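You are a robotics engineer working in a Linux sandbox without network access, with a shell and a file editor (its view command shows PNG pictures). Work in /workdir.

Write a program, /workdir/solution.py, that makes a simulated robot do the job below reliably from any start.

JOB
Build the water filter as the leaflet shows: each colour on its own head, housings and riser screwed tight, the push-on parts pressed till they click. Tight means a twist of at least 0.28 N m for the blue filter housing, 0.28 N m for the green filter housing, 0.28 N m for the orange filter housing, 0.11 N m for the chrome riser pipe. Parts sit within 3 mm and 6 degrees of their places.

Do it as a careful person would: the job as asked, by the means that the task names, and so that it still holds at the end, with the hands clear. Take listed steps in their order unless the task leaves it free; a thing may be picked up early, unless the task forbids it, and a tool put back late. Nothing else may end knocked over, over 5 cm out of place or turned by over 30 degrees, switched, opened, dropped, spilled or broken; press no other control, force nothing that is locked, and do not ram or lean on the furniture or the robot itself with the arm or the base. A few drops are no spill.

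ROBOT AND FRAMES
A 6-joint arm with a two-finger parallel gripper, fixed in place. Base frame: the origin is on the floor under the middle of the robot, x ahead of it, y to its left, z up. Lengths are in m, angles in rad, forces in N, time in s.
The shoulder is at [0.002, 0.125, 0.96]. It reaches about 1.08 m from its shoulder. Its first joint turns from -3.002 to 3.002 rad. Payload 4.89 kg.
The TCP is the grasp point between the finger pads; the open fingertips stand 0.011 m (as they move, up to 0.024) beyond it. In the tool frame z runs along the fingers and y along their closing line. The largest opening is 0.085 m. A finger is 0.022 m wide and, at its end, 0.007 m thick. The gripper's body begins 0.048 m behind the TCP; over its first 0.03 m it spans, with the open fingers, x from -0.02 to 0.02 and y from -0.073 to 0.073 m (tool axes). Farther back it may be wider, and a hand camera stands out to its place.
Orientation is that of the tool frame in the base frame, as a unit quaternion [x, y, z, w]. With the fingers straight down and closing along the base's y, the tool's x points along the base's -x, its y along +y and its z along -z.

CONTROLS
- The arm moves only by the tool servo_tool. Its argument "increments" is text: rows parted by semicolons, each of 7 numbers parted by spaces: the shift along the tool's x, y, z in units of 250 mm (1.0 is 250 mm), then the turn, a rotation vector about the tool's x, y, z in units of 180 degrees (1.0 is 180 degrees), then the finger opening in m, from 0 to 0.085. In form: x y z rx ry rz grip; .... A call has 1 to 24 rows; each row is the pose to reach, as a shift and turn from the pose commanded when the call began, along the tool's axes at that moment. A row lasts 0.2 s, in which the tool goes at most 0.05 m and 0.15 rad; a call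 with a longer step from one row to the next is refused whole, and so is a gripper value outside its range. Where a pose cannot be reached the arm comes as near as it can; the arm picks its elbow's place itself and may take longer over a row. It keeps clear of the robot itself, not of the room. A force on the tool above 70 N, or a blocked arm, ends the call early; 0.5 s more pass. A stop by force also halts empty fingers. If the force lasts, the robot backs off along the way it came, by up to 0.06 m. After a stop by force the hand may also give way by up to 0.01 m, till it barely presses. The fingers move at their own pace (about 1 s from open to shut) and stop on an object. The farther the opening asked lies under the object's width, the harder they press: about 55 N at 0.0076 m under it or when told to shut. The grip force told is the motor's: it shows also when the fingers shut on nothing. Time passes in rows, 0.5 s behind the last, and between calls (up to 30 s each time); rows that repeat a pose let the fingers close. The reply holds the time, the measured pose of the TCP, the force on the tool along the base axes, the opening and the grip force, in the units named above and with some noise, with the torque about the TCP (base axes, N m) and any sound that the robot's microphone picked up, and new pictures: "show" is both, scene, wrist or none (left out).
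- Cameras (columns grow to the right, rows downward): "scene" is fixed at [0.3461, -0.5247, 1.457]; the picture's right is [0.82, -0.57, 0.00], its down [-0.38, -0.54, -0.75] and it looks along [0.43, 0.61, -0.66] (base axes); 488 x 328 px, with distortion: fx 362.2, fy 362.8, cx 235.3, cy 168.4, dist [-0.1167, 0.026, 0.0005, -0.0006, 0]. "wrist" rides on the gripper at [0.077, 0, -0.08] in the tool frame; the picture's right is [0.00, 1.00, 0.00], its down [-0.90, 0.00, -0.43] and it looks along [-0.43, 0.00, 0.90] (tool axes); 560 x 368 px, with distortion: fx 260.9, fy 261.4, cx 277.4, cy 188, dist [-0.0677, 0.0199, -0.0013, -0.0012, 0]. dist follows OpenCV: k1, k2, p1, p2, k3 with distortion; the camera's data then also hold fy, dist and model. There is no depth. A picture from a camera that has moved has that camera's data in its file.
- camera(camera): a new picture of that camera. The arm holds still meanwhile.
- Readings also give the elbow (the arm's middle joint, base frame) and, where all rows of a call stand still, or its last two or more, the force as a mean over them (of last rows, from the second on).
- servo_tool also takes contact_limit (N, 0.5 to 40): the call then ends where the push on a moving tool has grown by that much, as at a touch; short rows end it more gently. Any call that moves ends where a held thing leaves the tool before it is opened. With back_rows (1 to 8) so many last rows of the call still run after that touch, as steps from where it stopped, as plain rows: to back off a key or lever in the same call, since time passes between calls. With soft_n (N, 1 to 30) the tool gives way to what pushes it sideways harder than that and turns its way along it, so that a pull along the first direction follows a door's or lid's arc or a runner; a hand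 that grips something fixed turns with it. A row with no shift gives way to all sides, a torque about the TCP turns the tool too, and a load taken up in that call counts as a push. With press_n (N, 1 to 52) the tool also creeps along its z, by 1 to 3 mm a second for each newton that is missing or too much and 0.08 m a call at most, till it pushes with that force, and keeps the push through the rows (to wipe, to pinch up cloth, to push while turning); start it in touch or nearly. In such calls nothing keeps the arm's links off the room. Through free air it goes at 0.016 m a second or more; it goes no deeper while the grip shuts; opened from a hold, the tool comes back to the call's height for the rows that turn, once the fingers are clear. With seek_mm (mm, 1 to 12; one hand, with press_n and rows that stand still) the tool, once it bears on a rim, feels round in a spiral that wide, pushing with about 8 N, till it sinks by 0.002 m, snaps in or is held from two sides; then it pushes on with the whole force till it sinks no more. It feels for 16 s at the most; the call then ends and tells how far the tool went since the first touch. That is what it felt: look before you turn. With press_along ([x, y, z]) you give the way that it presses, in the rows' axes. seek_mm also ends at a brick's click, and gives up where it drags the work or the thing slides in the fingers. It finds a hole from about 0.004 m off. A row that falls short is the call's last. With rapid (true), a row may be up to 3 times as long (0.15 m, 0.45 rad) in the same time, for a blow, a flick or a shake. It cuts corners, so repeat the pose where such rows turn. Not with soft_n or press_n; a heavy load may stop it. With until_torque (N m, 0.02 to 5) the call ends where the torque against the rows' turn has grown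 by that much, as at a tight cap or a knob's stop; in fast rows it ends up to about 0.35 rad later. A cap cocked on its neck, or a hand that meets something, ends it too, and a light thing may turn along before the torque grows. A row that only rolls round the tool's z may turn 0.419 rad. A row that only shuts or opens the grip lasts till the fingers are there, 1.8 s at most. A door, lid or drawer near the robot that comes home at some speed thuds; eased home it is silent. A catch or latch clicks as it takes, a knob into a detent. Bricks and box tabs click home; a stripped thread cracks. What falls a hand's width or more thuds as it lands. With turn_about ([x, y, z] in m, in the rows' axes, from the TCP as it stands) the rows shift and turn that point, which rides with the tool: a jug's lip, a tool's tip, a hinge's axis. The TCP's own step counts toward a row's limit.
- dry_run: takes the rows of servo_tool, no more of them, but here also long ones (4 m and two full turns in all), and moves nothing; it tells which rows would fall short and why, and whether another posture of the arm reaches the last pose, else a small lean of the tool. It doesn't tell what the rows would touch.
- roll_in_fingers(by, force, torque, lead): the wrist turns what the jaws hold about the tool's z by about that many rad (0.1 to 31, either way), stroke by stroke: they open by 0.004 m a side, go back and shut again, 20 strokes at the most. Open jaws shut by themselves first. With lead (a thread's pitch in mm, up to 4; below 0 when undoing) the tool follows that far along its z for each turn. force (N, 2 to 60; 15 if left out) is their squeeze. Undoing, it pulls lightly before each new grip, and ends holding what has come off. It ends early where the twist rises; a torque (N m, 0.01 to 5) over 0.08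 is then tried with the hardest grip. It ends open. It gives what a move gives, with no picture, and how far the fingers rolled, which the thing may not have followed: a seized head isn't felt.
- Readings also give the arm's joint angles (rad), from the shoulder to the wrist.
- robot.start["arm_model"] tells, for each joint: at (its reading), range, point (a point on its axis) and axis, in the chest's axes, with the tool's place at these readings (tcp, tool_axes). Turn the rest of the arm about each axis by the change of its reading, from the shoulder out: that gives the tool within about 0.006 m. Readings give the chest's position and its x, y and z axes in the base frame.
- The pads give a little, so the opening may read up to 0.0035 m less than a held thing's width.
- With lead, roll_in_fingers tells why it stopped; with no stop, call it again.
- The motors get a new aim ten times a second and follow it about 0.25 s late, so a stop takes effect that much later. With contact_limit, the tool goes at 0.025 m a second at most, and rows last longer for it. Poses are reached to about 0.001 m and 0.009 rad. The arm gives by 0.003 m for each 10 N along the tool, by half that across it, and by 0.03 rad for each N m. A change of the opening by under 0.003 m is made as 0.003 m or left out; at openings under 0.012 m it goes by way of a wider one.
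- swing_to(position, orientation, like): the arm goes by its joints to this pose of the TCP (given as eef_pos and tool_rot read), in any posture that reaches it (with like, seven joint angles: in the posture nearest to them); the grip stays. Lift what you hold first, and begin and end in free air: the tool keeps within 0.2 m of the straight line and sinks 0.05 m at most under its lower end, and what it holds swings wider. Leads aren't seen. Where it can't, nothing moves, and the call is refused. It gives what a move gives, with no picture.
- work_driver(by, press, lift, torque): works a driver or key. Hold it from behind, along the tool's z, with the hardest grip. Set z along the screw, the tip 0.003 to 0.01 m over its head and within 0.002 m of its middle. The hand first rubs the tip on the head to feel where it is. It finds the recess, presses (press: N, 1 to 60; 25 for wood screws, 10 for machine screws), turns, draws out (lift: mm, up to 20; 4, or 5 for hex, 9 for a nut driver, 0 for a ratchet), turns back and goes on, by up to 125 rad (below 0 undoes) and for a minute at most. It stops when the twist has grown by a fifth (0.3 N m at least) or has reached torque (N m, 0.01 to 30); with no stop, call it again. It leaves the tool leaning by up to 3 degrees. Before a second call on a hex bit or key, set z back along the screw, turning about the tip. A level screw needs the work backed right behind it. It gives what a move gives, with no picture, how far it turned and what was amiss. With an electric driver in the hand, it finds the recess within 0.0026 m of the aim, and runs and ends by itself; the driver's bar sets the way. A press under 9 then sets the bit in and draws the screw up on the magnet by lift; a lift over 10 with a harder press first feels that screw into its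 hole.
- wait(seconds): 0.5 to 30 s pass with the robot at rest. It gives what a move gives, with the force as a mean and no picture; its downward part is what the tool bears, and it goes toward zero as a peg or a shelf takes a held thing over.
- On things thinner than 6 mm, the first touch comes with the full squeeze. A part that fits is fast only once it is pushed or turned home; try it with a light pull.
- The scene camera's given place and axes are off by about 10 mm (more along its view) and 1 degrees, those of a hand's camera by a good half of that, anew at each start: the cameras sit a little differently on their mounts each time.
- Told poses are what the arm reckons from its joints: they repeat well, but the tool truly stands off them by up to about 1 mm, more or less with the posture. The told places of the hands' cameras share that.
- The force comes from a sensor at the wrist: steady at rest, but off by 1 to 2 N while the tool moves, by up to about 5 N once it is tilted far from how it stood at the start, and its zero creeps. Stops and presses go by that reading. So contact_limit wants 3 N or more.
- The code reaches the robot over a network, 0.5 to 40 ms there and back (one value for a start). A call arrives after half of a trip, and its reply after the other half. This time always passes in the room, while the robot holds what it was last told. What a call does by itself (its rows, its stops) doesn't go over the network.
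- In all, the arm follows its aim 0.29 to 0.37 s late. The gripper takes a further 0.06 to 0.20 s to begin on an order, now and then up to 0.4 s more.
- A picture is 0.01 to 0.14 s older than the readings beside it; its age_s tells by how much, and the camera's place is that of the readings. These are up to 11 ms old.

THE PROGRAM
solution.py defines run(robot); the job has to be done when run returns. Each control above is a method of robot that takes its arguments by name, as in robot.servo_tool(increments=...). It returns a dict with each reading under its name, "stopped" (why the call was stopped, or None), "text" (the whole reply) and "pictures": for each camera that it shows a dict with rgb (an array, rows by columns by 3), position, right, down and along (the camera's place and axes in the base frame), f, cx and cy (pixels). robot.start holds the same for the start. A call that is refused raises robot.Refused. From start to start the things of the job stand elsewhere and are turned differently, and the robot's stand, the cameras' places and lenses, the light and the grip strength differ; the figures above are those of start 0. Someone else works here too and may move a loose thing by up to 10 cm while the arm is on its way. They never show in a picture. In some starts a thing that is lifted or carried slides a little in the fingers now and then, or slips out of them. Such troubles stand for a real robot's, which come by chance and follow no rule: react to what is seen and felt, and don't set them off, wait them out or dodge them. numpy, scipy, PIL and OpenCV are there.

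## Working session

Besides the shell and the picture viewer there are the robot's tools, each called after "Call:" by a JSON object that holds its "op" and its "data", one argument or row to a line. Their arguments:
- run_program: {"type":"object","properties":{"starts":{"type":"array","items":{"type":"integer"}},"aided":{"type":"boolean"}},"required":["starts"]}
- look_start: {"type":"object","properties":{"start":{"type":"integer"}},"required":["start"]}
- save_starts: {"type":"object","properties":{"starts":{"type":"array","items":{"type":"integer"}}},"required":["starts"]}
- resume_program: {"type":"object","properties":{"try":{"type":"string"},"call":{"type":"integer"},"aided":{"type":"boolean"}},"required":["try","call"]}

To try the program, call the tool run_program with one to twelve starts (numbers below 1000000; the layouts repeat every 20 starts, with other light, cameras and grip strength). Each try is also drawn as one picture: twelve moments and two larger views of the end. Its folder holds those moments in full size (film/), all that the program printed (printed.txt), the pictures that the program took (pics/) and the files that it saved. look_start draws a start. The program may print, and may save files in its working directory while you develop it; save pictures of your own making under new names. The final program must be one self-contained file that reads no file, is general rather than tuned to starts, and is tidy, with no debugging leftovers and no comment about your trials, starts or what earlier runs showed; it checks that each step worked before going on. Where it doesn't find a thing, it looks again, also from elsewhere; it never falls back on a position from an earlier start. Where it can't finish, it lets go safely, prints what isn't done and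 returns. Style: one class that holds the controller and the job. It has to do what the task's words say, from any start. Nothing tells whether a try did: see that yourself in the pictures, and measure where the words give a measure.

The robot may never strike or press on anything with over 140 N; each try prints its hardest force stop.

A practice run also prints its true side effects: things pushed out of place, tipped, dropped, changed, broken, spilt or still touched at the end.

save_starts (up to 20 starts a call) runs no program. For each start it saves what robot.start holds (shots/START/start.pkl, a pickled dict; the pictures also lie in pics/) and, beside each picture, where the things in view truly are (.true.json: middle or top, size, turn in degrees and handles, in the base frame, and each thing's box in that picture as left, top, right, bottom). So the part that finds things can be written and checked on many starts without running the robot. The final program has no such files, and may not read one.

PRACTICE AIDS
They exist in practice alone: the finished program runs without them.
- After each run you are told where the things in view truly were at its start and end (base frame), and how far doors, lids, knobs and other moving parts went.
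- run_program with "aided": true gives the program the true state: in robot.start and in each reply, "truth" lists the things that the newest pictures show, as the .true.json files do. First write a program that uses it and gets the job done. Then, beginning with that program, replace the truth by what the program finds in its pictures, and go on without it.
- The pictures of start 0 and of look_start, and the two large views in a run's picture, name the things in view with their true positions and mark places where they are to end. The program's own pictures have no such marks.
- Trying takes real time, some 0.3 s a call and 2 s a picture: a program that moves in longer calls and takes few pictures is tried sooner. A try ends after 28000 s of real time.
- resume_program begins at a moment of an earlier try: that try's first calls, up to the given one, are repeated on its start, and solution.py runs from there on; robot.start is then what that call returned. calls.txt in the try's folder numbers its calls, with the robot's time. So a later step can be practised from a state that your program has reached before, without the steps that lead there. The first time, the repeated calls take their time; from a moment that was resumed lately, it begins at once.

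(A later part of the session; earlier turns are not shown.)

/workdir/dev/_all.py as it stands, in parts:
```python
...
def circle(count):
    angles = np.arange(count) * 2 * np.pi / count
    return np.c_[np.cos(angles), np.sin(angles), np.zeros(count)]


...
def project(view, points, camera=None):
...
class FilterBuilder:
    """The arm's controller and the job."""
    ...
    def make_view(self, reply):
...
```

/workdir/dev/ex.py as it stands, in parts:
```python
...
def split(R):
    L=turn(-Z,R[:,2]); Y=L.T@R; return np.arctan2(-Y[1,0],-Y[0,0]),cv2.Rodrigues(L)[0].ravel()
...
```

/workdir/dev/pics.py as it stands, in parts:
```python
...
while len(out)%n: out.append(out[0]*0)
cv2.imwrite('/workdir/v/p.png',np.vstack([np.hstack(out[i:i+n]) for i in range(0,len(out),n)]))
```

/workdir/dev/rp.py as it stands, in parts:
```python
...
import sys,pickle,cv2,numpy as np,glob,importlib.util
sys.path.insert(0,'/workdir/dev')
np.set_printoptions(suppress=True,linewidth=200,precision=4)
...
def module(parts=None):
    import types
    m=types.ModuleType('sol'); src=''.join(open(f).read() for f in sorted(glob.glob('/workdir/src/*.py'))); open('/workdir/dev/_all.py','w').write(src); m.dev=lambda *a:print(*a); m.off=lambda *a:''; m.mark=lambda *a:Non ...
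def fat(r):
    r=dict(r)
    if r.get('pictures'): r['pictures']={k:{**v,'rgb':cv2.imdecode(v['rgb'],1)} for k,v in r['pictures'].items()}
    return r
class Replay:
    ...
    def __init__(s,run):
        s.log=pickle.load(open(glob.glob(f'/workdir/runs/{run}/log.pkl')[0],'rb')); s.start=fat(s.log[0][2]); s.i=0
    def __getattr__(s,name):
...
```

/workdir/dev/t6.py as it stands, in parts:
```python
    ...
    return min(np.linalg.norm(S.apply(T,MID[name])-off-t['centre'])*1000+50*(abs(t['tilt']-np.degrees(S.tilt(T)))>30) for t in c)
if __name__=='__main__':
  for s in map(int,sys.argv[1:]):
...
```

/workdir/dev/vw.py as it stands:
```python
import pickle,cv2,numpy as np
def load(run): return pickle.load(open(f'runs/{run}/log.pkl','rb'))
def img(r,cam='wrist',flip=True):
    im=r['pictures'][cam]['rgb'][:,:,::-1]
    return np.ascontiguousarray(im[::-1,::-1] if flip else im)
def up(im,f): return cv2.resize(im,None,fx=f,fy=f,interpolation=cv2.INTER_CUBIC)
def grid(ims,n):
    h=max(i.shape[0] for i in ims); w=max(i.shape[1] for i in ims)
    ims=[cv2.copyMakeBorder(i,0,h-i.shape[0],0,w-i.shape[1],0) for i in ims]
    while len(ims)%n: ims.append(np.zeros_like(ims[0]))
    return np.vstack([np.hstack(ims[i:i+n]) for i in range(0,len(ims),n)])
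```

Call:
{"op": "run_program", "data": {
  "starts": [0,1,2,4,5,6,7,8,9,10,11,12],
  "aided": true
}}

```text
start 0: the program ran to its end; ended at 2493 s after 1383 calls; force stops 0; side effects: none; picture: runs/027_start0/film.png
truly, at the start (base frame, m): water filter base middle [0.799, 0.202, 0.759], turned -94.0 degrees; black sealing ring middle [0.68, -0.034, 0.75], turned -90.0 degrees; black sealing ring middle [0.68, -0.11, 0.75], turned -90.0 degrees; black sealing ring middle [0.68, -0.186, 0.75], turned -90.0 degrees; sediment cartridge middle [0.674, 0.459, 0.754], turned 100.0 degrees; blue filter housing middle [0.787, 0.557, 0.793], turned -87.0 degrees; red vent cap middle [0.685, 0.062, 0.737], turned -149.0 degrees; carbon cartridge middle [0.679, 0.627, 0.775], turned -87.0 degrees; green filter housing middle [0.791, 0.478, 0.793], turned -87.0 degrees; red vent cap middle [0.752, -0.082, 0.744], turned -90.0 degrees; mineral cartridge middle [0.683, 0.551, 0.775], turned -87.0 degrees; orange filter housing middle [0.782, 0.636, 0.793], turned -87.0 degrees; red vent cap middle [0.827, -0.218, 0.744], turned 8.0 degrees; chrome riser pipe middle [0.84, -0.04, 0.801], turned -90.0 degrees; chrome swivel spout middle [0.816, -0.11, 0.772], turned -90.0 degrees; grey inlet elbow middle [0.749, -0.129, 0.745], turned -98.0 degrees
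truly, at the end (base frame, m): water filter base middle [0.797, 0.203, 0.759], turned -94.0 degrees; black sealing ring middle [0.808, 0.128, 0.764], turned 179.0 degrees; black sealing ring middle [0.818, 0.293, 0.764], turned 179.0 degrees; black sealing ring middle [0.814, 0.21, 0.764], turned -179.0 degrees; sediment cartridge middle [0.818, 0.293, 0.816], turned -78.0 degrees; blue filter housing middle [0.818, 0.293, 0.822], turned -70.0 degrees; red vent cap middle [0.808, 0.128, 0.879], turned -152.0 degrees; carbon cartridge middle [0.813, 0.211, 0.816], turned -90.0 degrees; green filter housing middle [0.813, 0.211, 0.822], turned -97.0 degrees; red vent cap middle [0.818, 0.293, 0.879], turned -93.0 degrees; mineral cartridge middle [0.808, 0.128, 0.816], turned -90.0 degrees; orange filter housing middle [0.808, 0.128, 0.822], turned -96.0 degrees; red vent cap middle [0.813, 0.211, 0.879], turned -82.0 degrees; chrome riser pipe middle [0.784, 0.071, 0.827], turned -82.0 degrees; chrome swivel spout middle [0.761, 0.073, 0.916], turned -94.0 degrees; grey inlet elbow middle [0.763, 0.338, 0.777], turned -94.0 degrees
grey elbow: it is no longer where it was; trying again
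grey elbow: the fingers did not close on it as they should; trying again
the filter is built

start 1: the program ran to its end; ended at 2133 s after 1243 calls; force stops 0; side effects: none; picture: runs/027_start1/film.png
truly, at the start (base frame, m): water filter base middle [0.68, 0.15, 0.759], turned -90.0 degrees; black sealing ring middle [0.575, -0.083, 0.75], turned -89.0 degrees; black sealing ring middle [0.576, -0.159, 0.75], turned -89.0 degrees; black sealing ring middle [0.577, -0.235, 0.75], turned -89.0 degrees; sediment cartridge middle [0.576, 0.272, 0.747], turned -121.0 degrees; blue filter housing middle [0.692, 0.489, 0.793], turned -81.0 degrees; red vent cap middle [0.569, 0.028, 0.737], turned -151.0 degrees; carbon cartridge middle [0.577, 0.548, 0.775], turned -81.0 degrees; green filter housing middle [0.704, 0.411, 0.793], turned -81.0 degrees; red vent cap middle [0.648, -0.13, 0.744], turned -89.0 degrees; mineral cartridge middle [0.589, 0.473, 0.775], turned -81.0 degrees; orange filter housing middle [0.68, 0.567, 0.793], turned -81.0 degrees; red vent cap middle [0.648, -0.182, 0.744], turned -89.0 degrees; chrome riser pipe middle [0.735, -0.087, 0.801], turned -89.0 degrees; chrome swivel spout middle [0.679, -0.107, 0.745], turned 126.0 degrees; grey inlet elbow middle [0.768, -0.235, 0.745], turned -44.0 degrees
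truly, at the end (base frame, m): water filter base middle [0.678, 0.15, 0.759], turned -90.0 degrees; black sealing ring middle [0.694, 0.076, 0.764], turned -2.0 degrees; black sealing ring middle [0.693, 0.242, 0.764], turned 177.0 degrees; black sealing ring middle [0.693, 0.159, 0.764], turned -1.0 degrees; sediment cartridge middle [0.693, 0.242, 0.816], turned 173.0 degrees; blue filter housing middle [0.693, 0.242, 0.822], turned -89.0 degrees; red vent cap middle [0.694, 0.076, 0.879], turned -151.0 degrees; carbon cartridge middle [0.694, 0.159, 0.816], turned -81.0 degrees; green filter housing middle [0.694, 0.159, 0.822], turned -89.0 degrees; red vent cap middle [0.694, 0.159, 0.879], turned -60.0 degrees; mineral cartridge middle [0.694, 0.076, 0.816], turned -81.0 degrees; orange filter housing middle [0.694, 0.076, 0.822], turned -89.0 degrees; red vent cap middle [0.693, 0.242, 0.879], turned -89.0 degrees; chrome riser pipe middle [0.674, 0.018, 0.827], turned -83.0 degrees; chrome swivel spout middle [0.65, 0.017, 0.916], turned -88.0 degrees; grey inlet elbow middle [0.636, 0.283, 0.777], turned -87.0 degrees
the filter is built

start 2: the program ran to its end; ended at 3797 s after 2906 calls; force stops 0; side effects: none; picture: runs/027_start2/film.png
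truly, at the start (base frame, m): water filter base middle [0.73, 0.25, 0.759], turned -90.0 degrees; black sealing ring middle [0.613, 0.021, 0.75], turned -90.0 degrees; black sealing ring middle [0.612, -0.055, 0.75], turned -90.0 degrees; black sealing ring middle [0.612, -0.131, 0.75], turned -90.0 degrees; sediment cartridge middle [0.606, 0.404, 0.747], turned 154.0 degrees; blue filter housing middle [0.746, 0.576, 0.793], turned -100.0 degrees; red vent cap middle [0.83, 0.098, 0.737], turned 100.0 degrees; carbon cartridge middle [0.657, 0.669, 0.775], turned -100.0 degrees; green filter housing middle [0.732, 0.498, 0.793], turned -100.0 degrees; red vent cap middle [0.747, -0.123, 0.744], turned 176.0 degrees; mineral cartridge middle [0.644, 0.594, 0.775], turned -100.0 degrees; orange filter housing middle [0.76, 0.654, 0.793], turned -100.0 degrees; red vent cap middle [0.747, -0.157, 0.744], turned 0.0 degrees; chrome riser pipe middle [0.773, 0.015, 0.801], turned -90.0 degrees; chrome swivel spout middle [0.797, -0.064, 0.749], turned 71.0 degrees; grey inlet elbow middle [0.799, -0.141, 0.745], turned -43.0 degrees
truly, at the end (base frame, m): water filter base middle [0.73, 0.25, 0.759], turned -90.0 degrees; black sealing ring middle [0.746, 0.176, 0.765], turned 0.0 degrees; black sealing ring middle [0.746, 0.259, 0.765], turned 3.0 degrees; black sealing ring middle [0.747, 0.342, 0.764], turned 178.0 degrees; sediment cartridge middle [0.696, -0.008, 0.775], turned 103.0 degrees; blue filter housing middle [0.746, 0.576, 0.793], turned -100.0 degrees; red vent cap middle [0.83, 0.098, 0.737], turned 100.0 degrees; carbon cartridge middle [0.657, 0.669, 0.775], turned -100.0 degrees; green filter housing middle [0.732, 0.498, 0.793], turned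 -100.0 degrees; red vent cap middle [0.747, -0.123, 0.744], turned 176.0 degrees; mineral cartridge middle [0.644, 0.594, 0.775], turned -100.0 degrees; orange filter housing middle [0.76, 0.654, 0.793], turned -100.0 degrees; red vent cap middle [0.747, -0.157, 0.744], turned 0.0 degrees; chrome riser pipe middle [0.773, 0.015, 0.801], turned -90.0 degrees; chrome swivel spout middle [0.797, -0.064, 0.749], turned 71.0 degrees; grey inlet elbow middle [0.689, 0.383, 0.777], turned -91.0 degrees
grey elbow: the fingers did not close on it as they should; trying again
blue cartridge: it does not go onto its seat; trying again
blue cartridge: it does not go onto its seat; trying again
blue cartridge: it does not go onto its seat; trying again
blue cartridge: it does not go onto its seat; trying again
blue cartridge: it does not go onto its seat; trying again
blue cartridge: it does not go onto its seat; trying again
blue cartridge: it does not go onto its seat; trying again
blue cartridge: it does not go onto its seat; trying again
blue cartridge: it does not go onto its seat; trying again
blue cartridge: it does not go onto its seat; trying again
blue cartridge: it does not go onto its seat; trying again
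blue cartridge: it does not go onto its seat; trying again
blue cartridge: it does not go onto its seat; trying again
stopping: the blue cartridge could not be fitted
not done: blue cartridge, green cartridge, orange cartridge, chrome riser, blue housing, green housing, orange housing, red cap, red cap, red cap, chrome spout

start 4: the program ran to its end; ended at 2083 s after 1173 calls; force stops 0; side effects: none; picture: runs/027_start4/film.png
truly, at the start (base frame, m): water filter base middle [0.677, 0.038, 0.759], turned -94.0 degrees; black sealing ring middle [0.58, -0.184, 0.75], turned -90.0 degrees; black sealing ring middle [0.58, -0.26, 0.75], turned -90.0 degrees; black sealing ring middle [0.58, -0.336, 0.75], turned -90.0 degrees; sediment cartridge middle [0.657, 0.322, 0.754], turned 80.0 degrees; blue filter housing middle [0.71, 0.393, 0.793], turned -94.0 degrees; red vent cap middle [0.649, -0.192, 0.744], turned 135.0 degrees; carbon cartridge middle [0.611, 0.475, 0.775], turned -94.0 degrees; green filter housing middle [0.733, 0.317, 0.793], turned -19.0 degrees; red vent cap middle [0.769, -0.267, 0.744], turned -92.0 degrees; mineral cartridge middle [0.606, 0.4, 0.775], turned -94.0 degrees; orange filter housing middle [0.715, 0.472, 0.793], turned -94.0 degrees; red vent cap middle [0.725, -0.267, 0.744], turned -1.0 degrees; chrome riser pipe middle [0.74, -0.19, 0.801], turned -90.0 degrees; chrome swivel spout middle [0.747, -0.37, 0.749], turned 162.0 degrees; grey inlet elbow middle [0.718, -0.309, 0.745], turned 41.0 degrees
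truly, at the end (base frame, m): water filter base middle [0.675, 0.039, 0.759], turned -94.0 degrees; black sealing ring middle [0.685, -0.036, 0.764], turned -3.0 degrees; black sealing ring middle [0.697, 0.13, 0.764], turned -3.0 degrees; black sealing ring middle [0.691, 0.047, 0.764], turned -3.0 degrees; sediment cartridge middle [0.698, 0.129, 0.816], turned -87.0 degrees; blue filter housing middle [0.698, 0.129, 0.822], turned -107.0 degrees; red vent cap middle [0.698, 0.129, 0.879], turned 132.0 degrees; carbon cartridge middle [0.692, 0.047, 0.816], turned -98.0 degrees; green filter housing middle [0.692, 0.047, 0.822], turned -33.0 degrees; red vent cap middle [0.692, 0.047, 0.879], turned -96.0 degrees; mineral cartridge middle [0.686, -0.036, 0.816], turned -98.0 degrees; orange filter housing middle [0.686, -0.036, 0.822], turned -109.0 degrees; red vent cap middle [0.686, -0.036, 0.879], turned -34.0 degrees; chrome riser pipe middle [0.662, -0.093, 0.827], turned -92.0 degrees; chrome swivel spout middle [0.638, -0.091, 0.916], turned -93.0 degrees; grey inlet elbow middle [0.643, 0.174, 0.777], turned -95.0 degrees
the filter is built

start 5: the program ran to its end; ended at 3452 s after 2884 calls; force stops 0; side effects: none; picture: runs/027_start5/film.png
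truly, at the start (base frame, m): water filter base middle [0.855, 0.049, 0.759], turned -88.0 degrees; black sealing ring middle [0.729, -0.193, 0.75], turned -88.0 degrees; black sealing ring middle [0.732, -0.268, 0.75], turned -88.0 degrees; black sealing ring middle [0.735, -0.344, 0.75], turned -88.0 degrees; sediment cartridge middle [0.729, 0.156, 0.747], turned -134.0 degrees; blue filter housing middle [0.863, 0.378, 0.793], turned -86.0 degrees; red vent cap middle [0.839, -0.159, 0.744], turned 119.0 degrees; carbon cartridge middle [0.754, 0.447, 0.775], turned -86.0 degrees; green filter housing middle [0.865, 0.305, 0.764], turned -20.0 degrees; red vent cap middle [0.81, -0.373, 0.744], turned -136.0 degrees; mineral cartridge middle [0.759, 0.371, 0.775], turned -86.0 degrees; orange filter housing middle [0.858, 0.457, 0.793], turned -86.0 degrees; red vent cap middle [0.798, -0.306, 0.744], turned -102.0 degrees; chrome riser pipe middle [0.889, -0.192, 0.801], turned -88.0 degrees; chrome swivel spout middle [0.868, -0.263, 0.772], turned -88.0 degrees; grey inlet elbow middle [0.86, -0.327, 0.745], turned 84.0 degrees
truly, at the end (base frame, m): water filter base middle [0.855, 0.049, 0.759], turned -88.0 degrees; black sealing ring middle [0.871, 0.059, 0.765], turned 0.0 degrees; black sealing ring middle [0.868, 0.142, 0.765], turned 3.0 degrees; black sealing ring middle [0.873, -0.024, 0.764], turned 0.0 degrees; sediment cartridge middle [0.745, 0.125, 0.769], turned -166.0 degrees; blue filter housing middle [0.863, 0.378, 0.793], turned -86.0 degrees; red vent cap middle [0.839, -0.159, 0.744], turned 119.0 degrees; carbon cartridge middle [0.754, 0.447, 0.775], turned -86.0 degrees; green filter housing middle [0.865, 0.305, 0.764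], turned -20.0 degrees; red vent cap middle [0.81, -0.373, 0.744], turned -137.0 degrees; mineral cartridge middle [0.759, 0.371, 0.775], turned -86.0 degrees; orange filter housing middle [0.858, 0.457, 0.793], turned -86.0 degrees; red vent cap middle [0.798, -0.306, 0.744], turned -102.0 degrees; chrome riser pipe middle [0.889, -0.192, 0.801], turned -88.0 degrees; chrome swivel spout middle [0.869, -0.263, 0.772], turned -88.0 degrees; grey inlet elbow middle [0.809, 0.181, 0.777], turned -89.0 degrees
blue cartridge: it does not go onto its seat; trying again
blue cartridge: it does not go onto its seat; trying again
blue cartridge: it does not go onto its seat; trying again
blue cartridge: it does not go onto its seat; trying again
blue cartridge: it does not go onto its seat; trying again
blue cartridge: it does not go onto its seat; trying again
blue cartridge: it does not go onto its seat; trying again
blue cartridge: it does not go onto its seat; trying again
blue cartridge: it does not go onto its seat; trying again
blue cartridge: it does not go onto its seat; trying again
blue cartridge: it does not go onto its seat; trying again
blue cartridge: it does not go onto its seat; trying again
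blue cartridge: it does not go onto its seat; trying again
stopping: the blue cartridge could not be fitted
not done: blue cartridge, green cartridge, orange cartridge, chrome riser, blue housing, green housing, orange housing, red cap, red cap, red cap, chrome spout

start 6: the program ran to its end; ended at 2177 s after 1251 calls; force stops 0; side effects: none; picture: runs/027_start6/film.png
truly, at the start (base frame, m): water filter base middle [0.706, 0.21, 0.759], turned -96.0 degrees; black sealing ring middle [0.58, -0.034, 0.75], turned -90.0 degrees; black sealing ring middle [0.58, -0.11, 0.75], turned -90.0 degrees; black sealing ring middle [0.58, -0.186, 0.75], turned -90.0 degrees; sediment cartridge middle [0.611, 0.465, 0.754], turned 159.0 degrees; blue filter housing middle [0.697, 0.545, 0.793], turned -96.0 degrees; red vent cap middle [0.658, -0.047, 0.744], turned 83.0 degrees; carbon cartridge middle [0.602, 0.632, 0.775], turned -96.0 degrees; green filter housing middle [0.689, 0.467, 0.793], turned -96.0 degrees; red vent cap middle [0.77, -0.115, 0.744], turned -166.0 degrees; mineral cartridge middle [0.594, 0.556, 0.775], turned -96.0 degrees; orange filter housing middle [0.706, 0.624, 0.793], turned -96.0 degrees; red vent cap middle [0.673, -0.148, 0.744], turned -70.0 degrees; chrome riser pipe middle [0.74, -0.04, 0.801], turned -90.0 degrees; chrome swivel spout middle [0.719, -0.154, 0.745], turned 91.0 degrees; grey inlet elbow middle [0.762, -0.188, 0.745], turned 81.0 degrees
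truly, at the end (base frame, m): water filter base middle [0.704, 0.21, 0.759], turned -96.0 degrees; black sealing ring middle [0.713, 0.134, 0.764], turned 175.0 degrees; black sealing ring middle [0.72, 0.218, 0.764], turned -3.0 degrees; black sealing ring middle [0.729, 0.3, 0.764], turned -8.0 degrees; sediment cartridge middle [0.729, 0.3, 0.816], turned 171.0 degrees; blue filter housing middle [0.729, 0.3, 0.822], turned -111.0 degrees; red vent cap middle [0.729, 0.3, 0.879], turned 76.0 degrees; carbon cartridge middle [0.721, 0.217, 0.816], turned -101.0 degrees; green filter housing middle [0.721, 0.217, 0.822], turned -112.0 degrees; red vent cap middle [0.713, 0.135, 0.879], turned -172.0 degrees; mineral cartridge middle [0.713, 0.135, 0.816], turned -102.0 degrees; orange filter housing middle [0.713, 0.135, 0.822], turned -112.0 degrees; red vent cap middle [0.721, 0.217, 0.879], turned -46.0 degrees; chrome riser pipe middle [0.687, 0.079, 0.827], turned -90.0 degrees; chrome swivel spout middle [0.663, 0.082, 0.916], turned -98.0 degrees; grey inlet elbow middle [0.676, 0.346, 0.777], turned -96.0 degrees
the filter is built

start 7: the program ran to its end; ended at 3169 s after 2568 calls; force stops 0; side effects: none; picture: runs/027_start7/film.png
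truly, at the start (base frame, m): water filter base middle [0.662, 0.257, 0.759], turned -94.0 degrees; black sealing ring middle [0.53, 0.016, 0.75], turned -90.0 degrees; black sealing ring middle [0.53, -0.06, 0.75], turned -90.0 degrees; black sealing ring middle [0.53, -0.136, 0.75], turned -90.0 degrees; sediment cartridge middle [0.524, 0.39, 0.747], turned 145.0 degrees; blue filter housing middle [0.656, 0.581, 0.793], turned -90.0 degrees; red vent cap middle [0.536, 0.121, 0.737], turned 26.0 degrees; carbon cartridge middle [0.553, 0.657, 0.775], turned -90.0 degrees; green filter housing middle [0.532, 0.508, 0.793], turned 3.0 degrees; red vent cap middle [0.638, -0.021, 0.744], turned 162.0 degrees; mineral cartridge middle [0.552, 0.581, 0.775], turned -90.0 degrees; orange filter housing middle [0.657, 0.66, 0.793], turned -90.0 degrees; red vent cap middle [0.602, -0.084, 0.744], turned -90.0 degrees; chrome riser pipe middle [0.69, 0.01, 0.801], turned -90.0 degrees; chrome swivel spout middle [0.666, -0.06, 0.772], turned -90.0 degrees; grey inlet elbow middle [0.663, -0.154, 0.745], turned 17.0 degrees
truly, at the end (base frame, m): water filter base middle [0.662, 0.257, 0.759], turned -94.0 degrees; black sealing ring middle [0.672, 0.182, 0.765], turned 175.0 degrees; black sealing ring middle [0.679, 0.265, 0.765], turned -179.0 degrees; black sealing ring middle [0.685, 0.347, 0.764], turned 174.0 degrees; sediment cartridge middle [0.562, 0.35, 0.769], turned -170.0 degrees; blue filter housing middle [0.656, 0.581, 0.793], turned -90.0 degrees; red vent cap middle [0.536, 0.121, 0.737], turned 26.0 degrees; carbon cartridge middle [0.553, 0.657, 0.775], turned -90.0 degrees; green filter housing middle [0.532, 0.508, 0.793], turned 3.0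 degrees; red vent cap middle [0.638, -0.02, 0.744], turned 162.0 degrees; mineral cartridge middle [0.552, 0.581, 0.775], turned -90.0 degrees; orange filter housing middle [0.657, 0.66, 0.793], turned -90.0 degrees; red vent cap middle [0.601, -0.082, 0.744], turned -91.0 degrees; chrome riser pipe middle [0.69, 0.011, 0.801], turned -91.0 degrees; chrome swivel spout middle [0.666, -0.059, 0.772], turned -91.0 degrees; grey inlet elbow middle [0.631, 0.393, 0.777], turned -96.0 degrees
blue cartridge: it does not go onto its seat; trying again
blue cartridge: it does not go onto its seat; trying again
blue cartridge: it does not go onto its seat; trying again
blue cartridge: it does not go onto its seat; trying again
blue cartridge: it does not go onto its seat; trying again
blue cartridge: it does not go onto its seat; trying again
blue cartridge: it does not go onto its seat; trying again
blue cartridge: it does not go onto its seat; trying again
blue cartridge: it does not go onto its seat; trying again
blue cartridge: it does not go onto its seat; trying again
blue cartridge: it does not go onto its seat; trying again
blue cartridge: it does not go onto its seat; trying again
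blue cartridge: it does not go onto its seat; trying again
stopping: the blue cartridge could not be fitted
not done: blue cartridge, green cartridge, orange cartridge, chrome riser, blue housing, green housing, orange housing, red cap, red cap, red cap, chrome spout

start 8: the program ran to its end; ended at 1563 s after 928 calls; force stops 0; side effects: none; picture: runs/027_start8/film.png
truly, at the start (base frame, m): water filter base middle [0.698, 0.05, 0.759], turned -92.0 degrees; black sealing ring middle [0.58, -0.184, 0.75], turned -90.0 degrees; black sealing ring middle [0.58, -0.26, 0.75], turned -90.0 degrees; black sealing ring middle [0.58, -0.336, 0.75], turned -90.0 degrees; sediment cartridge middle [0.722, 0.277, 0.754], turned 162.0 degrees; blue filter housing middle [0.712, 0.36, 0.793], turned -90.0 degrees; red vent cap middle [0.693, -0.153, 0.744], turned 15.0 degrees; carbon cartridge middle [0.608, 0.436, 0.775], turned -90.0 degrees; green filter housing middle [0.552, 0.167, 0.757], turned -163.0 degrees; red vent cap middle [0.652, -0.232, 0.744], turned -90.0 degrees; mineral cartridge middle [0.608, 0.36, 0.775], turned -90.0 degrees; orange filter housing middle [0.712, 0.439, 0.793], turned -90.0 degrees; red vent cap middle [0.689, -0.247, 0.744], turned -81.0 degrees; chrome riser pipe middle [0.74, -0.19, 0.801], turned -90.0 degrees; chrome swivel spout middle [0.712, -0.362, 0.749], turned -3.0 degrees; grey inlet elbow middle [0.761, -0.362, 0.745], turned -180.0 degrees
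truly, at the end (base frame, m): water filter base middle [0.698, 0.05, 0.759], turned -92.0 degrees; black sealing ring middle [0.71, -0.025, 0.764], turned -30.0 degrees; black sealing ring middle [0.714, 0.059, 0.764], turned 180.0 degrees; black sealing ring middle [0.718, 0.141, 0.764], turned 178.0 degrees; sediment cartridge middle [0.718, 0.141, 0.816], turned -143.0 degrees; blue filter housing middle [0.712, 0.36, 0.793], turned -90.0 degrees; red vent cap middle [0.687, -0.155, 0.744], turned 14.0 degrees; carbon cartridge middle [0.714, 0.058, 0.816], turned -93.0 degrees; green filter housing middle [0.552, 0.167, 0.757], turned -163.0 degrees; red vent cap middle [0.645, -0.235, 0.744], turned -88.0 degrees; mineral cartridge middle [0.711, -0.024, 0.816], turned -92.0 degrees; orange filter housing middle [0.712, 0.439, 0.793], turned -90.0 degrees; red vent cap middle [0.691, -0.249, 0.744], turned -87.0 degrees; chrome riser pipe middle [0.659, -0.195, 0.753], turned -82.0 degrees; chrome swivel spout middle [0.722, -0.366, 0.744], turned -29.0 degrees; grey inlet elbow middle [0.662, 0.185, 0.777], turned -91.0 degrees
chrome riser: the fingers did not close on it as they should; trying again
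chrome riser: the fingers did not close on it as they should; trying again
chrome riser: the fingers did not close on it as they should; trying again
chrome riser: the hand met something on its way; trying again
chrome riser: the fingers did not close on it as they should; trying again
chrome riser: the fingers did not close on it as they should; trying again
chrome riser: the fingers did not close on it as they should; trying again
chrome riser: the hand met something on its way; trying again
chrome riser: the fingers did not close on it as they should; trying again
chrome riser: the fingers did not close on it as they should; trying again
chrome riser: the hand met something on its way; trying again
chrome riser: the fingers did not close on it as they should; trying again
chrome riser: the fingers did not close on it as they should; trying again
chrome riser: the fingers did not close on it as they should; trying again
stopping: the chrome riser could not be fitted
not done: chrome riser, blue housing, green housing, orange housing, red cap, red cap, red cap, chrome spout

start 9: the program ran to its end; ended at 824 s after 479 calls; force stops 0; side effects: none; picture: runs/027_start9/film.png
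truly, at the start (base frame, m): water filter base middle [0.829, 0.259, 0.759], turned -89.0 degrees; black sealing ring middle [0.68, 0.016, 0.75], turned -90.0 degrees; black sealing ring middle [0.68, -0.06, 0.75], turned -90.0 degrees; black sealing ring middle [0.68, -0.136, 0.75], turned -90.0 degrees; sediment cartridge middle [0.673, 0.379, 0.747], turned -81.0 degrees; blue filter housing middle [0.765, 0.588, 0.793], turned -84.0 degrees; red vent cap middle [0.759, 0.048, 0.744], turned -115.0 degrees; carbon cartridge middle [0.654, 0.653, 0.775], turned -84.0 degrees; green filter housing middle [0.694, 0.517, 0.764], turned 106.0 degrees; red vent cap middle [0.844, -0.167, 0.744], turned -113.0 degrees; mineral cartridge middle [0.661, 0.578, 0.775], turned -84.0 degrees; orange filter housing middle [0.757, 0.666, 0.793], turned -84.0 degrees; red vent cap middle [0.764, -0.019, 0.744], turned -77.0 degrees; chrome riser pipe middle [0.84, 0.01, 0.801], turned -90.0 degrees; chrome swivel spout middle [0.861, -0.062, 0.745], turned -53.0 degrees; grey inlet elbow middle [0.82, -0.112, 0.745], turned -54.0 degrees
truly, at the end (base frame, m): water filter base middle [0.829, 0.259, 0.759], turned -89.0 degrees; black sealing ring middle [0.68, 0.016, 0.75], turned -90.0 degrees; black sealing ring middle [0.68, -0.06, 0.75], turned -90.0 degrees; black sealing ring middle [0.68, -0.136, 0.75], turned -90.0 degrees; sediment cartridge middle [0.673, 0.379, 0.747], turned -81.0 degrees; blue filter housing middle [0.765, 0.588, 0.793], turned -84.0 degrees; red vent cap middle [0.759, 0.048, 0.744], turned -115.0 degrees; carbon cartridge middle [0.654, 0.653, 0.775], turned -84.0 degrees; green filter housing middle [0.694, 0.517, 0.764], turned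 106.0 degrees; red vent cap middle [0.844, -0.167, 0.744], turned -113.0 degrees; mineral cartridge middle [0.661, 0.578, 0.775], turned -84.0 degrees; orange filter housing middle [0.757, 0.666, 0.793], turned -84.0 degrees; red vent cap middle [0.764, -0.019, 0.744], turned -77.0 degrees; chrome riser pipe middle [0.84, 0.01, 0.801], turned -90.0 degrees; chrome swivel spout middle [0.861, -0.062, 0.745], turned -53.0 degrees; grey inlet elbow middle [0.786, 0.392, 0.777], turned -93.0 degrees
stopping: the grey elbow could not be fitted
not done: grey elbow, black ring, black ring, black ring, blue cartridge, green cartridge, orange cartridge, chrome riser, blue housing, green housing, orange housing, red cap, red cap, red cap, chrome spout

start 10: the program ran to its end; ended at 863 s after 582 calls; force stops 7, the hardest at 71 N; side effects: none; picture: runs/027_start10/film.png
truly, at the start (base frame, m): water filter base middle [0.765, 0.094, 0.759], turned -78.0 degrees; black sealing ring middle [0.63, -0.134, 0.75], turned -90.0 degrees; black sealing ring middle [0.63, -0.21, 0.75], turned -90.0 degrees; black sealing ring middle [0.63, -0.286, 0.75], turned -90.0 degrees; sediment cartridge middle [0.623, 0.347, 0.754], turned 107.0 degrees; blue filter housing middle [0.74, 0.452, 0.793], turned -75.0 degrees; red vent cap middle [0.629, -0.017, 0.737], turned -94.0 degrees; carbon cartridge middle [0.62, 0.498, 0.775], turned -75.0 degrees; green filter housing middle [0.761, 0.375, 0.793], turned -75.0 degrees; red vent cap middle [0.682, -0.217, 0.744], turned 172.0 degrees; mineral cartridge middle [0.64, 0.424, 0.775], turned -75.0 degrees; orange filter housing middle [0.719, 0.528, 0.793], turned -75.0 degrees; red vent cap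 middle [0.715, -0.246, 0.744], turned 6.0 degrees; chrome riser pipe middle [0.79, -0.14, 0.801], turned -90.0 degrees; chrome swivel spout middle [0.821, -0.197, 0.749], turned 28.0 degrees; grey inlet elbow middle [0.782, -0.285, 0.751], turned -90.0 degrees
truly, at the end (base frame, m): water filter base middle [0.775, 0.096, 0.759], turned -77.0 degrees; black sealing ring middle [0.63, -0.134, 0.75], turned -90.0 degrees; black sealing ring middle [0.63, -0.21, 0.75], turned -90.0 degrees; black sealing ring middle [0.63, -0.286, 0.75], turned -90.0 degrees; sediment cartridge middle [0.623, 0.347, 0.754], turned 107.0 degrees; blue filter housing middle [0.74, 0.452, 0.793], turned -75.0 degrees; red vent cap middle [0.629, -0.017, 0.737], turned -94.0 degrees; carbon cartridge middle [0.62, 0.498, 0.775], turned -75.0 degrees; green filter housing middle [0.761, 0.375, 0.793], turned -75.0 degrees; red vent cap middle [0.682, -0.217, 0.744], turned 172.0 degrees; mineral cartridge middle [0.64, 0.424, 0.775], turned -75.0 degrees; orange filter housing middle [0.719, 0.528, 0.793], turned -75.0 degrees; red vent cap middle [0.715, -0.246, 0.744], turned 6.0 degrees; chrome riser pipe middle [0.79, -0.14, 0.801], turned -90.0 degrees; chrome swivel spout middle [0.821, -0.197, 0.749], turned 28.0 degrees; grey inlet elbow middle [0.783, -0.285, 0.751], turned -88.0 degrees
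black knob: it is no longer where it was; trying again
black knob: it does not go onto its seat; trying again
putting it back failed: the hand met something on its way
black knob: it slipped out of the fingers; trying again
black knob: there is no way to grip it; trying again
black knob: there is no way to grip it; trying again
black knob: there is no way to grip it; trying again
black knob: there is no way to grip it; trying again
black knob: there is no way to grip it; trying again
black knob: there is no way to grip it; trying again
black knob: there is no way to grip it; trying again
black knob: there is no way to grip it; trying again
black knob: there is no way to grip it; trying again
black knob: there is no way to grip it; trying again
black knob: there is no way to grip it; trying again
stopping: the black knob could not be fitted
not done: black knob, grey elbow, black ring, black ring, black ring, blue cartridge, green cartridge, orange cartridge, chrome riser, blue housing, green housing, orange housing, red cap, red cap, red cap, chrome spout

start 11: the program ran to its end; ended at 2244 s after 1250 calls; force stops 0; side effects: none; picture: runs/027_start11/film.png
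truly, at the start (base frame, m): water filter base middle [0.701, 0.104, 0.759], turned -85.0 degrees; black sealing ring middle [0.596, -0.133, 0.75], turned -92.0 degrees; black sealing ring middle [0.594, -0.209, 0.75], turned -92.0 degrees; black sealing ring middle [0.592, -0.285, 0.75], turned -92.0 degrees; sediment cartridge middle [0.555, 0.255, 0.747], turned 5.0 degrees; blue filter housing middle [0.645, 0.435, 0.793], turned -84.0 degrees; red vent cap middle [0.668, -0.131, 0.744], turned -92.0 degrees; carbon cartridge middle [0.534, 0.501, 0.775], turned -84.0 degrees; green filter housing middle [0.653, 0.357, 0.793], turned -84.0 degrees; red vent cap middle [0.751, -0.188, 0.744], turned 51.0 degrees; mineral cartridge middle [0.542, 0.425, 0.775], turned -84.0 degrees; orange filter housing middle [0.637, 0.514, 0.793], turned -84.0 degrees; red vent cap middle [0.665, -0.235, 0.744], turned -92.0 degrees; chrome riser pipe middle [0.756, -0.143, 0.801], turned -92.0 degrees; chrome swivel spout middle [0.777, -0.257, 0.749], turned -140.0 degrees; grey inlet elbow middle [0.705, -0.167, 0.745], turned 111.0 degrees
truly, at the end (base frame, m): water filter base middle [0.698, 0.104, 0.759], turned -84.0 degrees; black sealing ring middle [0.721, 0.032, 0.764], turned -172.0 degrees; black sealing ring middle [0.705, 0.197, 0.764], turned -175.0 degrees; black sealing ring middle [0.713, 0.114, 0.764], turned -175.0 degrees; sediment cartridge middle [0.705, 0.197, 0.816], turned -158.0 degrees; blue filter housing middle [0.705, 0.197, 0.822], turned -86.0 degrees; red vent cap middle [0.713, 0.115, 0.879], turned -86.0 degrees; carbon cartridge middle [0.713, 0.115, 0.816], turned -78.0 degrees; green filter housing middle [0.713, 0.115, 0.822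], turned -86.0 degrees; red vent cap middle [0.721, 0.032, 0.879], turned 117.0 degrees; mineral cartridge middle [0.721, 0.032, 0.816], turned -78.0 degrees; orange filter housing middle [0.721, 0.032, 0.822], turned -86.0 degrees; red vent cap middle [0.705, 0.197, 0.879], turned -110.0 degrees; chrome riser pipe middle [0.707, -0.028, 0.827], turned -73.0 degrees; chrome swivel spout middle [0.683, -0.03, 0.916], turned -83.0 degrees; grey inlet elbow middle [0.643, 0.233, 0.777], turned -86.0 degrees
chrome spout: it slipped out of the fingers; trying again
the filter is built

start 12: the program ran to its end; ended at 3575 s after 2971 calls; force stops 0; side effects: none; picture: runs/027_start12/film.png
truly, at the start (base frame, m): water filter base middle [0.823, 0.146, 0.759], turned -104.0 degrees; black sealing ring middle [0.684, -0.084, 0.75], turned -91.0 degrees; black sealing ring middle [0.683, -0.16, 0.75], turned -91.0 degrees; black sealing ring middle [0.682, -0.236, 0.75], turned -91.0 degrees; sediment cartridge middle [0.656, 0.27, 0.747], turned -164.0 degrees; blue filter housing middle [0.77, 0.477, 0.793], turned -100.0 degrees; red vent cap middle [0.671, 0.021, 0.737], turned 16.0 degrees; carbon cartridge middle [0.681, 0.57, 0.775], turned -100.0 degrees; green filter housing middle [0.756, 0.399, 0.793], turned -100.0 degrees; red vent cap middle [0.745, -0.119, 0.744], turned 177.0 degrees; mineral cartridge middle [0.668, 0.496, 0.775], turned -100.0 degrees; orange filter housing middle [0.784, 0.555, 0.793], turned -100.0 degrees; red vent cap middle [0.809, -0.199, 0.744], turned -60.0 degrees; chrome riser pipe middle [0.844, -0.092, 0.801], turned -91.0 degrees; chrome swivel spout middle [0.856, -0.153, 0.745],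 turned -65.0 degrees; grey inlet elbow middle [0.751, -0.178, 0.745], turned 84.0 degrees
truly, at the end (base frame, m): 
blue cartridge: it does not go onto its seat; trying again
blue cartridge: it does not go onto its seat; trying again
blue cartridge: it does not go onto its seat; trying again
blue cartridge: it does not go onto its seat; trying again
blue cartridge: it does not go onto its seat; trying again
blue cartridge: it does not go onto its seat; trying again
blue cartridge: it does not go onto its seat; trying again
blue cartridge: it does not go onto its seat; trying again
blue cartridge: it does not go onto its seat; trying again
blue cartridge: it does not go onto its seat; trying again
blue cartridge: it does not go onto its seat; trying again
blue cartridge: it does not go onto its seat; trying again
blue cartridge: it does not go onto its seat; trying again
stopping: the blue cartridge could not be fitted
not done: blue cartridge, green cartridge, orange cartridge, chrome riser, blue housing, green housing, orange housing, red cap, red cap, red cap, chrome spout
```

```bash
cd /workdir; cat > dev/lg.sh <<'E'
#!/bin/bash
# lg.sh run from to [grep -v pattern]
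grep -E "^ *[0-9]+ +[0-9]+ " /workdir/runs/$1/out.txt | awk -v a=$2 -v b=$3 '$1>=a && $1<=b' | grep -v "${4:-push \|slide \|   base }" | sed 's/np.float64//g; s/array//g; s/  */ /g' | cut -d' ' -f1-2,3- | cut -c1-170
E
chmod +x dev/lg.sh; for s in 2 5 7 12; do echo "--- $s"; a=$(grep "===== 5" runs/027_start$s/out.txt | awk '{print $1}'); dev/lg.sh 027_start$s $a $((a+95)) "push \|slide \|   base \|in hand.*\]$\|offset" | head -14; done
```

```text
--- 2
 692 1415 seen ring [0.98 0.97 0.96 0.96 0.96] at [744 175 764] tilt 1 ERR [-0.6 -0.7 -1.3] true tilt 1 yaw 0.0
 692 1415 ===== 5 blue cartridge
 698 1426 seen cartridge [0.36 0.36 0.36 0.36 0.35] at [607 403 747] tilt 90 ERR [ 0.7 -0.9 -0.5] true tilt 90 yaw 154.0
 698 1426 plan ((1.7), ([ 0.035 , -60. , 0.045 , 0. , 0.0115, 0.012 , 0. ]), True)
 700 1432 last look [0.61 0.68 0.64 0.54]
 709 1441 grip 0.034 0.035 [ 0. -0.6 0.8]
 712 1450 in hand 0.23 [ 0.5 -0.8 -1.8 0.9 -19.8 -1.5 0. ] at [689 -13 801] tilt 1 ERR [-1. -0. -0.7] true tilt 180 yaw 119.0
 725 1471 seen cartridge [0.42 0.42 0.08 0.06 0.04] at [691 -15 776] tilt 0 ERR [-0.9 -0.7 0.8] true tilt 180 yaw 118.0
 725 1471 plan ((0.0), ([0.035, 0. , 0.066, 0. , 0.017, 0.012, 0. ]), False)
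 727 1477 last look [0.68 0.69 0.67 0.64]
 737 1488 grip 0.0344 0.035 [-0. -0. 0.5]
 744 1505 in hand 0.42 [ 3.1 -0.1 -3.6 1.3 -38.8 0. 0. ] at [742 341 837] tilt 2 ERR [-3.7 -0.6 3.9] true tilt 180 yaw 118.0
 766 1552 in hand 0.42 [ 0.5 0. 0.3 -0.6 -0.1 -0. 0. ] at [745 341 833] tilt 0 ERR [-4.5 -0.7 4.2] true tilt 178 yaw 118.0
 786 1595 in hand 0.39 [ 0.1 -0.1 -0. 0.1 2.9 0. 0. ] at [746 342 834] tilt 0 ERR [-4.6 -0.5 3.6] true tilt 178 yaw 118.0
--- 5
 683 1345 seen ring [0.98 0.98 0.96 0.95 0.94] at [872 -24 766] tilt 3 ERR [-1.2 0. -0.9] true tilt 7 yaw 0.0
 683 1345 ===== 5 blue cartridge
 689 1356 seen cartridge [0.38 0.38 0.38 0.35 0.35] at [729 157 748] tilt 90 ERR [-0. 0.7 0.9] true tilt 90 yaw -134.0
 689 1356 plan ((1.9), ([ 0.035, -60. , 0.045, 0. , 0.006, 0.012, 0. ]), True)
 691 1360 last look [0.56 0.69 0.67 0.53]
 701 1369 grip 0.034 0.035 [-0.5 0.3 0. ]
 704 1378 in hand 0.19 [ 0.6 0.9 -1.2 1. -12.3 -1.6 0. ] at [735 126 795] tilt 1 ERR [-2.1 -0.1 1.4] true tilt 179 yaw -172.0
 714 1395 seen cartridge [0.44 0.44 0.06 0.04 0.04] at [736 125 770] tilt 0 ERR [-1.7 0.1 1.3] true tilt 180 yaw -172.0
 714 1395 plan ((0.0), ([0.035, 0. , 0.066, 0. , 0.017, 0.012, 0. ]), False)
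 716 1399 last look [0.71 0.66 0.7 0.69]
 726 1408 grip 0.0344 0.035 [-0.5 -0.2 0.5]
 734 1421 in hand 0.36 [ 1.2 0.5 -0.6 -0.6 15.8 0. -0. ] at [865 143 835] tilt 1 ERR [-2.6 0.6 2.1] true tilt 180 yaw -171.0
 758 1460 in hand 0.39 [ 2.1 0.1 -1.6 2.2 -59.6 0. 0. ] at [865 141 836] tilt 3 ERR [-4. 0.4 3.6] true tilt 179 yaw -170.0
--- 7
 473 923 seen ring [0.97 0.97 0.97 0.96 0.95] at [671 184 765] tilt 2 ERR [-0.7 1.6 -0.2] true tilt 1 yaw 175.0
 473 923 ===== 5 blue cartridge
 479 934 seen cartridge [0.3 0.3 0.29 0.27 0.27] at [525 390 748] tilt 90 ERR [0.8 0.5 0.6] true tilt 90 yaw 145.0
 479 934 plan ((1.3), ([ 0.035 , -45. , 0.045 , -0.0055, 0.0164, 0.012 , 0. ]), True)
 481 939 last look [0.59 0.52 0.55 0.57]
 491 949 grip 0.034 0.035 [-0.1 -0.8 0. ]
 494 958 in hand 0.18 [ 0.1 1.5 -0.9 -1.9 -19.3 2. -0. ] at [552 348 794] tilt 1 ERR [-0.9 2. 0.4] true tilt 179 yaw -180.0
 507 980 seen cartridge [0.4 0.4 0.05 0.05 0.04] at [552 346 770] tilt 0 ERR [-0.7 1.8 1.1] true tilt 180 yaw -180.0
 507 981 plan ((0.0), ([0.035, 0. , 0.066, 0. , 0.017, 0.012, 0. ]), False)
 509 985 last look [0.64 0.61 0.67 0.65]
 519 995 grip 0.0348 0.035 [-0.3 -0.1 0.7]
 527 1009 in hand 0.42 [ 4.5 1.1 -4.1 1.3 -31.2 0. 0. ] at [681 350 838] tilt 2 ERR [-4. 2.2 5.4] true tilt 179 yaw 176.0
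 549 1045 in hand 0.43 [-0. -0.1 -0. 1.8 -4.1 0.1 0. ] at [683 348 834] tilt 0 ERR [-4.6 2.1 4.8] true tilt 178 yaw 175.0
 568 1080 in hand 0.41 [ 0.4 0.1 -0.4 -1.6 1.6 -0.1 0. ] at [686 349 834] tilt 0 ERR [-4.6 2.1 5.4] true tilt 178 yaw 176.0
--- 12
 747 1457 seen ring [0.97 0.97 0.94 0.93 0.91] at [826 70 766] tilt 2 ERR [ 1.2 0.1 -0.1] true tilt 4 yaw 169.0
 747 1457 ===== 5 blue cartridge
 753 1467 seen cartridge [0.33 0.33 0.32 0.28 0.28] at [658 270 748] tilt 90 ERR [2.2 0.4 0.7] true tilt 90 yaw -164.0
 753 1468 plan ((0.6), ([ 0.035 , -45. , 0.066 , -0.0055, 0.017 , 0.012 , 0. ]), True)
 755 1473 last look [0.3 0.53 0.57 0.59]
 760 1478 grip 0.0348 0.035 [-0.1 -0.2 0.2]
 763 1488 in hand 0.26 [ 3.7 0.5 4.6 -0.5 20. 0.4 0. ] at [734 250 789] tilt 1 ERR [ 0.8 0. -3.5] true tilt 180 yaw 168.0
 774 1508 seen cartridge [0.37 0.37 0.06 0.04 0.04] at [736 249 770] tilt 0 ERR [0.9 0.2 1.1] true tilt 180 yaw 169.0
 774 1508 plan ((0.0), ([0.035, 0. , 0.066, 0. , 0.017, 0.012, 0. ]), False)
 776 1513 last look [0.67 0.66 0.68 0.66]
 786 1524 grip 0.0341 0.035 [-0.2 0.1 0.5]
 794 1539 in hand 0.40 [ 3.6 -0.5 -4.1 0.6 -37.7 -0. 0. ] at [861 232 838] tilt 2 ERR [-2.1 0.8 4.9] true tilt 180 yaw 155.0
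 816 1583 in hand 0.41 [ 0.6 -0.2 -0.2 0.6 3. 0. 0. ] at [863 231 834] tilt 0 ERR [-2.6 0.2 5.2] true tilt 178 yaw 155.0
 839 1626 in hand 0.41 [ 0.1 -0. -0.2 0.5 2.8 0. 0. ] at [867 231 834] tilt 0 ERR [-2. 0.9 5. ] true tilt 178 yaw 155.0
```

```bash
cd /workdir; cat > dev/crop.py <<'E'
"""crop.py run:call:x,y,z[:half] ... -> v/p.png   crops round a world point (mm) in the pictures of the `n` calls before"""
import sys; sys.path.insert(0,'/workdir/dev')
from rp import *
import types
S=module(); S.dev=lambda *a:None
cache={}
def load(run):
    if run not in cache:
        cache.clear(); d=glob.glob(f'/workdir/runs/{run}')[0]
        cache[run]=pickle.load(open(d+'/log.pkl','rb')),d
    return cache[run]
def builder(run,call):
    L,d=load(run); fs=sorted(glob.glob(d+'/state*.pkl'),key=lambda f:int(f.split('_')[-1][:-4])); f=[f for f in fs if int(f.split('_')[-1][:-4])<=call]; f=f[-1] if f else fs[0]
    b=S.FilterBuilder.__new__(S.FilterBuilder); vars(b).update(pickle.load(open(f,'rb'))); return b
def views(run,call,n=3,b=None):
    L,d=load(run); b=b or builder(run,call); V=[]; c=call
    while len(V)<n:
        if L[c][2].get('pictures'):
            k=c
            while 'eef_pos' not in L[k][2]: k-=1
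            b.reply=L[k][2]; v=b.make_view(fat(L[c][2])); v.call=c; v.rgb=fat(L[c][2])['pictures']['wrist']['rgb']; V.append(v)
        c-=1
    return b,V[::-1]
def crop(v,p,half,size=200,draw=None):
    c=S.project(v,p); r=half*v.focal[0]/((p-v.camera[:3,3])@v.camera[:3,2]); k=size/(2*r)
    M=np.array([[-k,0,size/2+k*c[0]],[0,-k,size/2+k*c[1]]]); im=cv2.warpAffine(v.rgb,M,(size,size),flags=cv2.INTER_CUBIC)[:,:,::-1]
    im=np.ascontiguousarray(np.uint8(255*(im/255)**.7))
    if draw is not None:
        for q in S.project(v,draw): cv2.circle(im,tuple(np.int32(M@[*q,1])),1,(0,255,255),-1)
    cv2.putText(im,str(v.call),(3,14),0,.45,(0,0,255),1); return im
if __name__=='__main__':
    out=[]
    for a in sys.argv[1:]:
        a=a.split(':'); b,V=views(a[0],int(a[1]),int(a[4]) if len(a)>4 else 3); p=np.array(list(map(float,a[2].split(','))))/1e3
        out+=[crop(v,p,float(a[3])/1e3 if len(a)>3 else .05,250) for v in V]
    cv2.imwrite('/workdir/v/p.png',grid(out,6))
E
python dev/crop.py 027_start2:698:607,403,747 027_start2:725:691,-15,776 027_start5:689:729,157,748 027_start5:714:736,125,770 027_start12:753:658,270,748 027_start12:774:736,249,770
```

```text
(no output)
```

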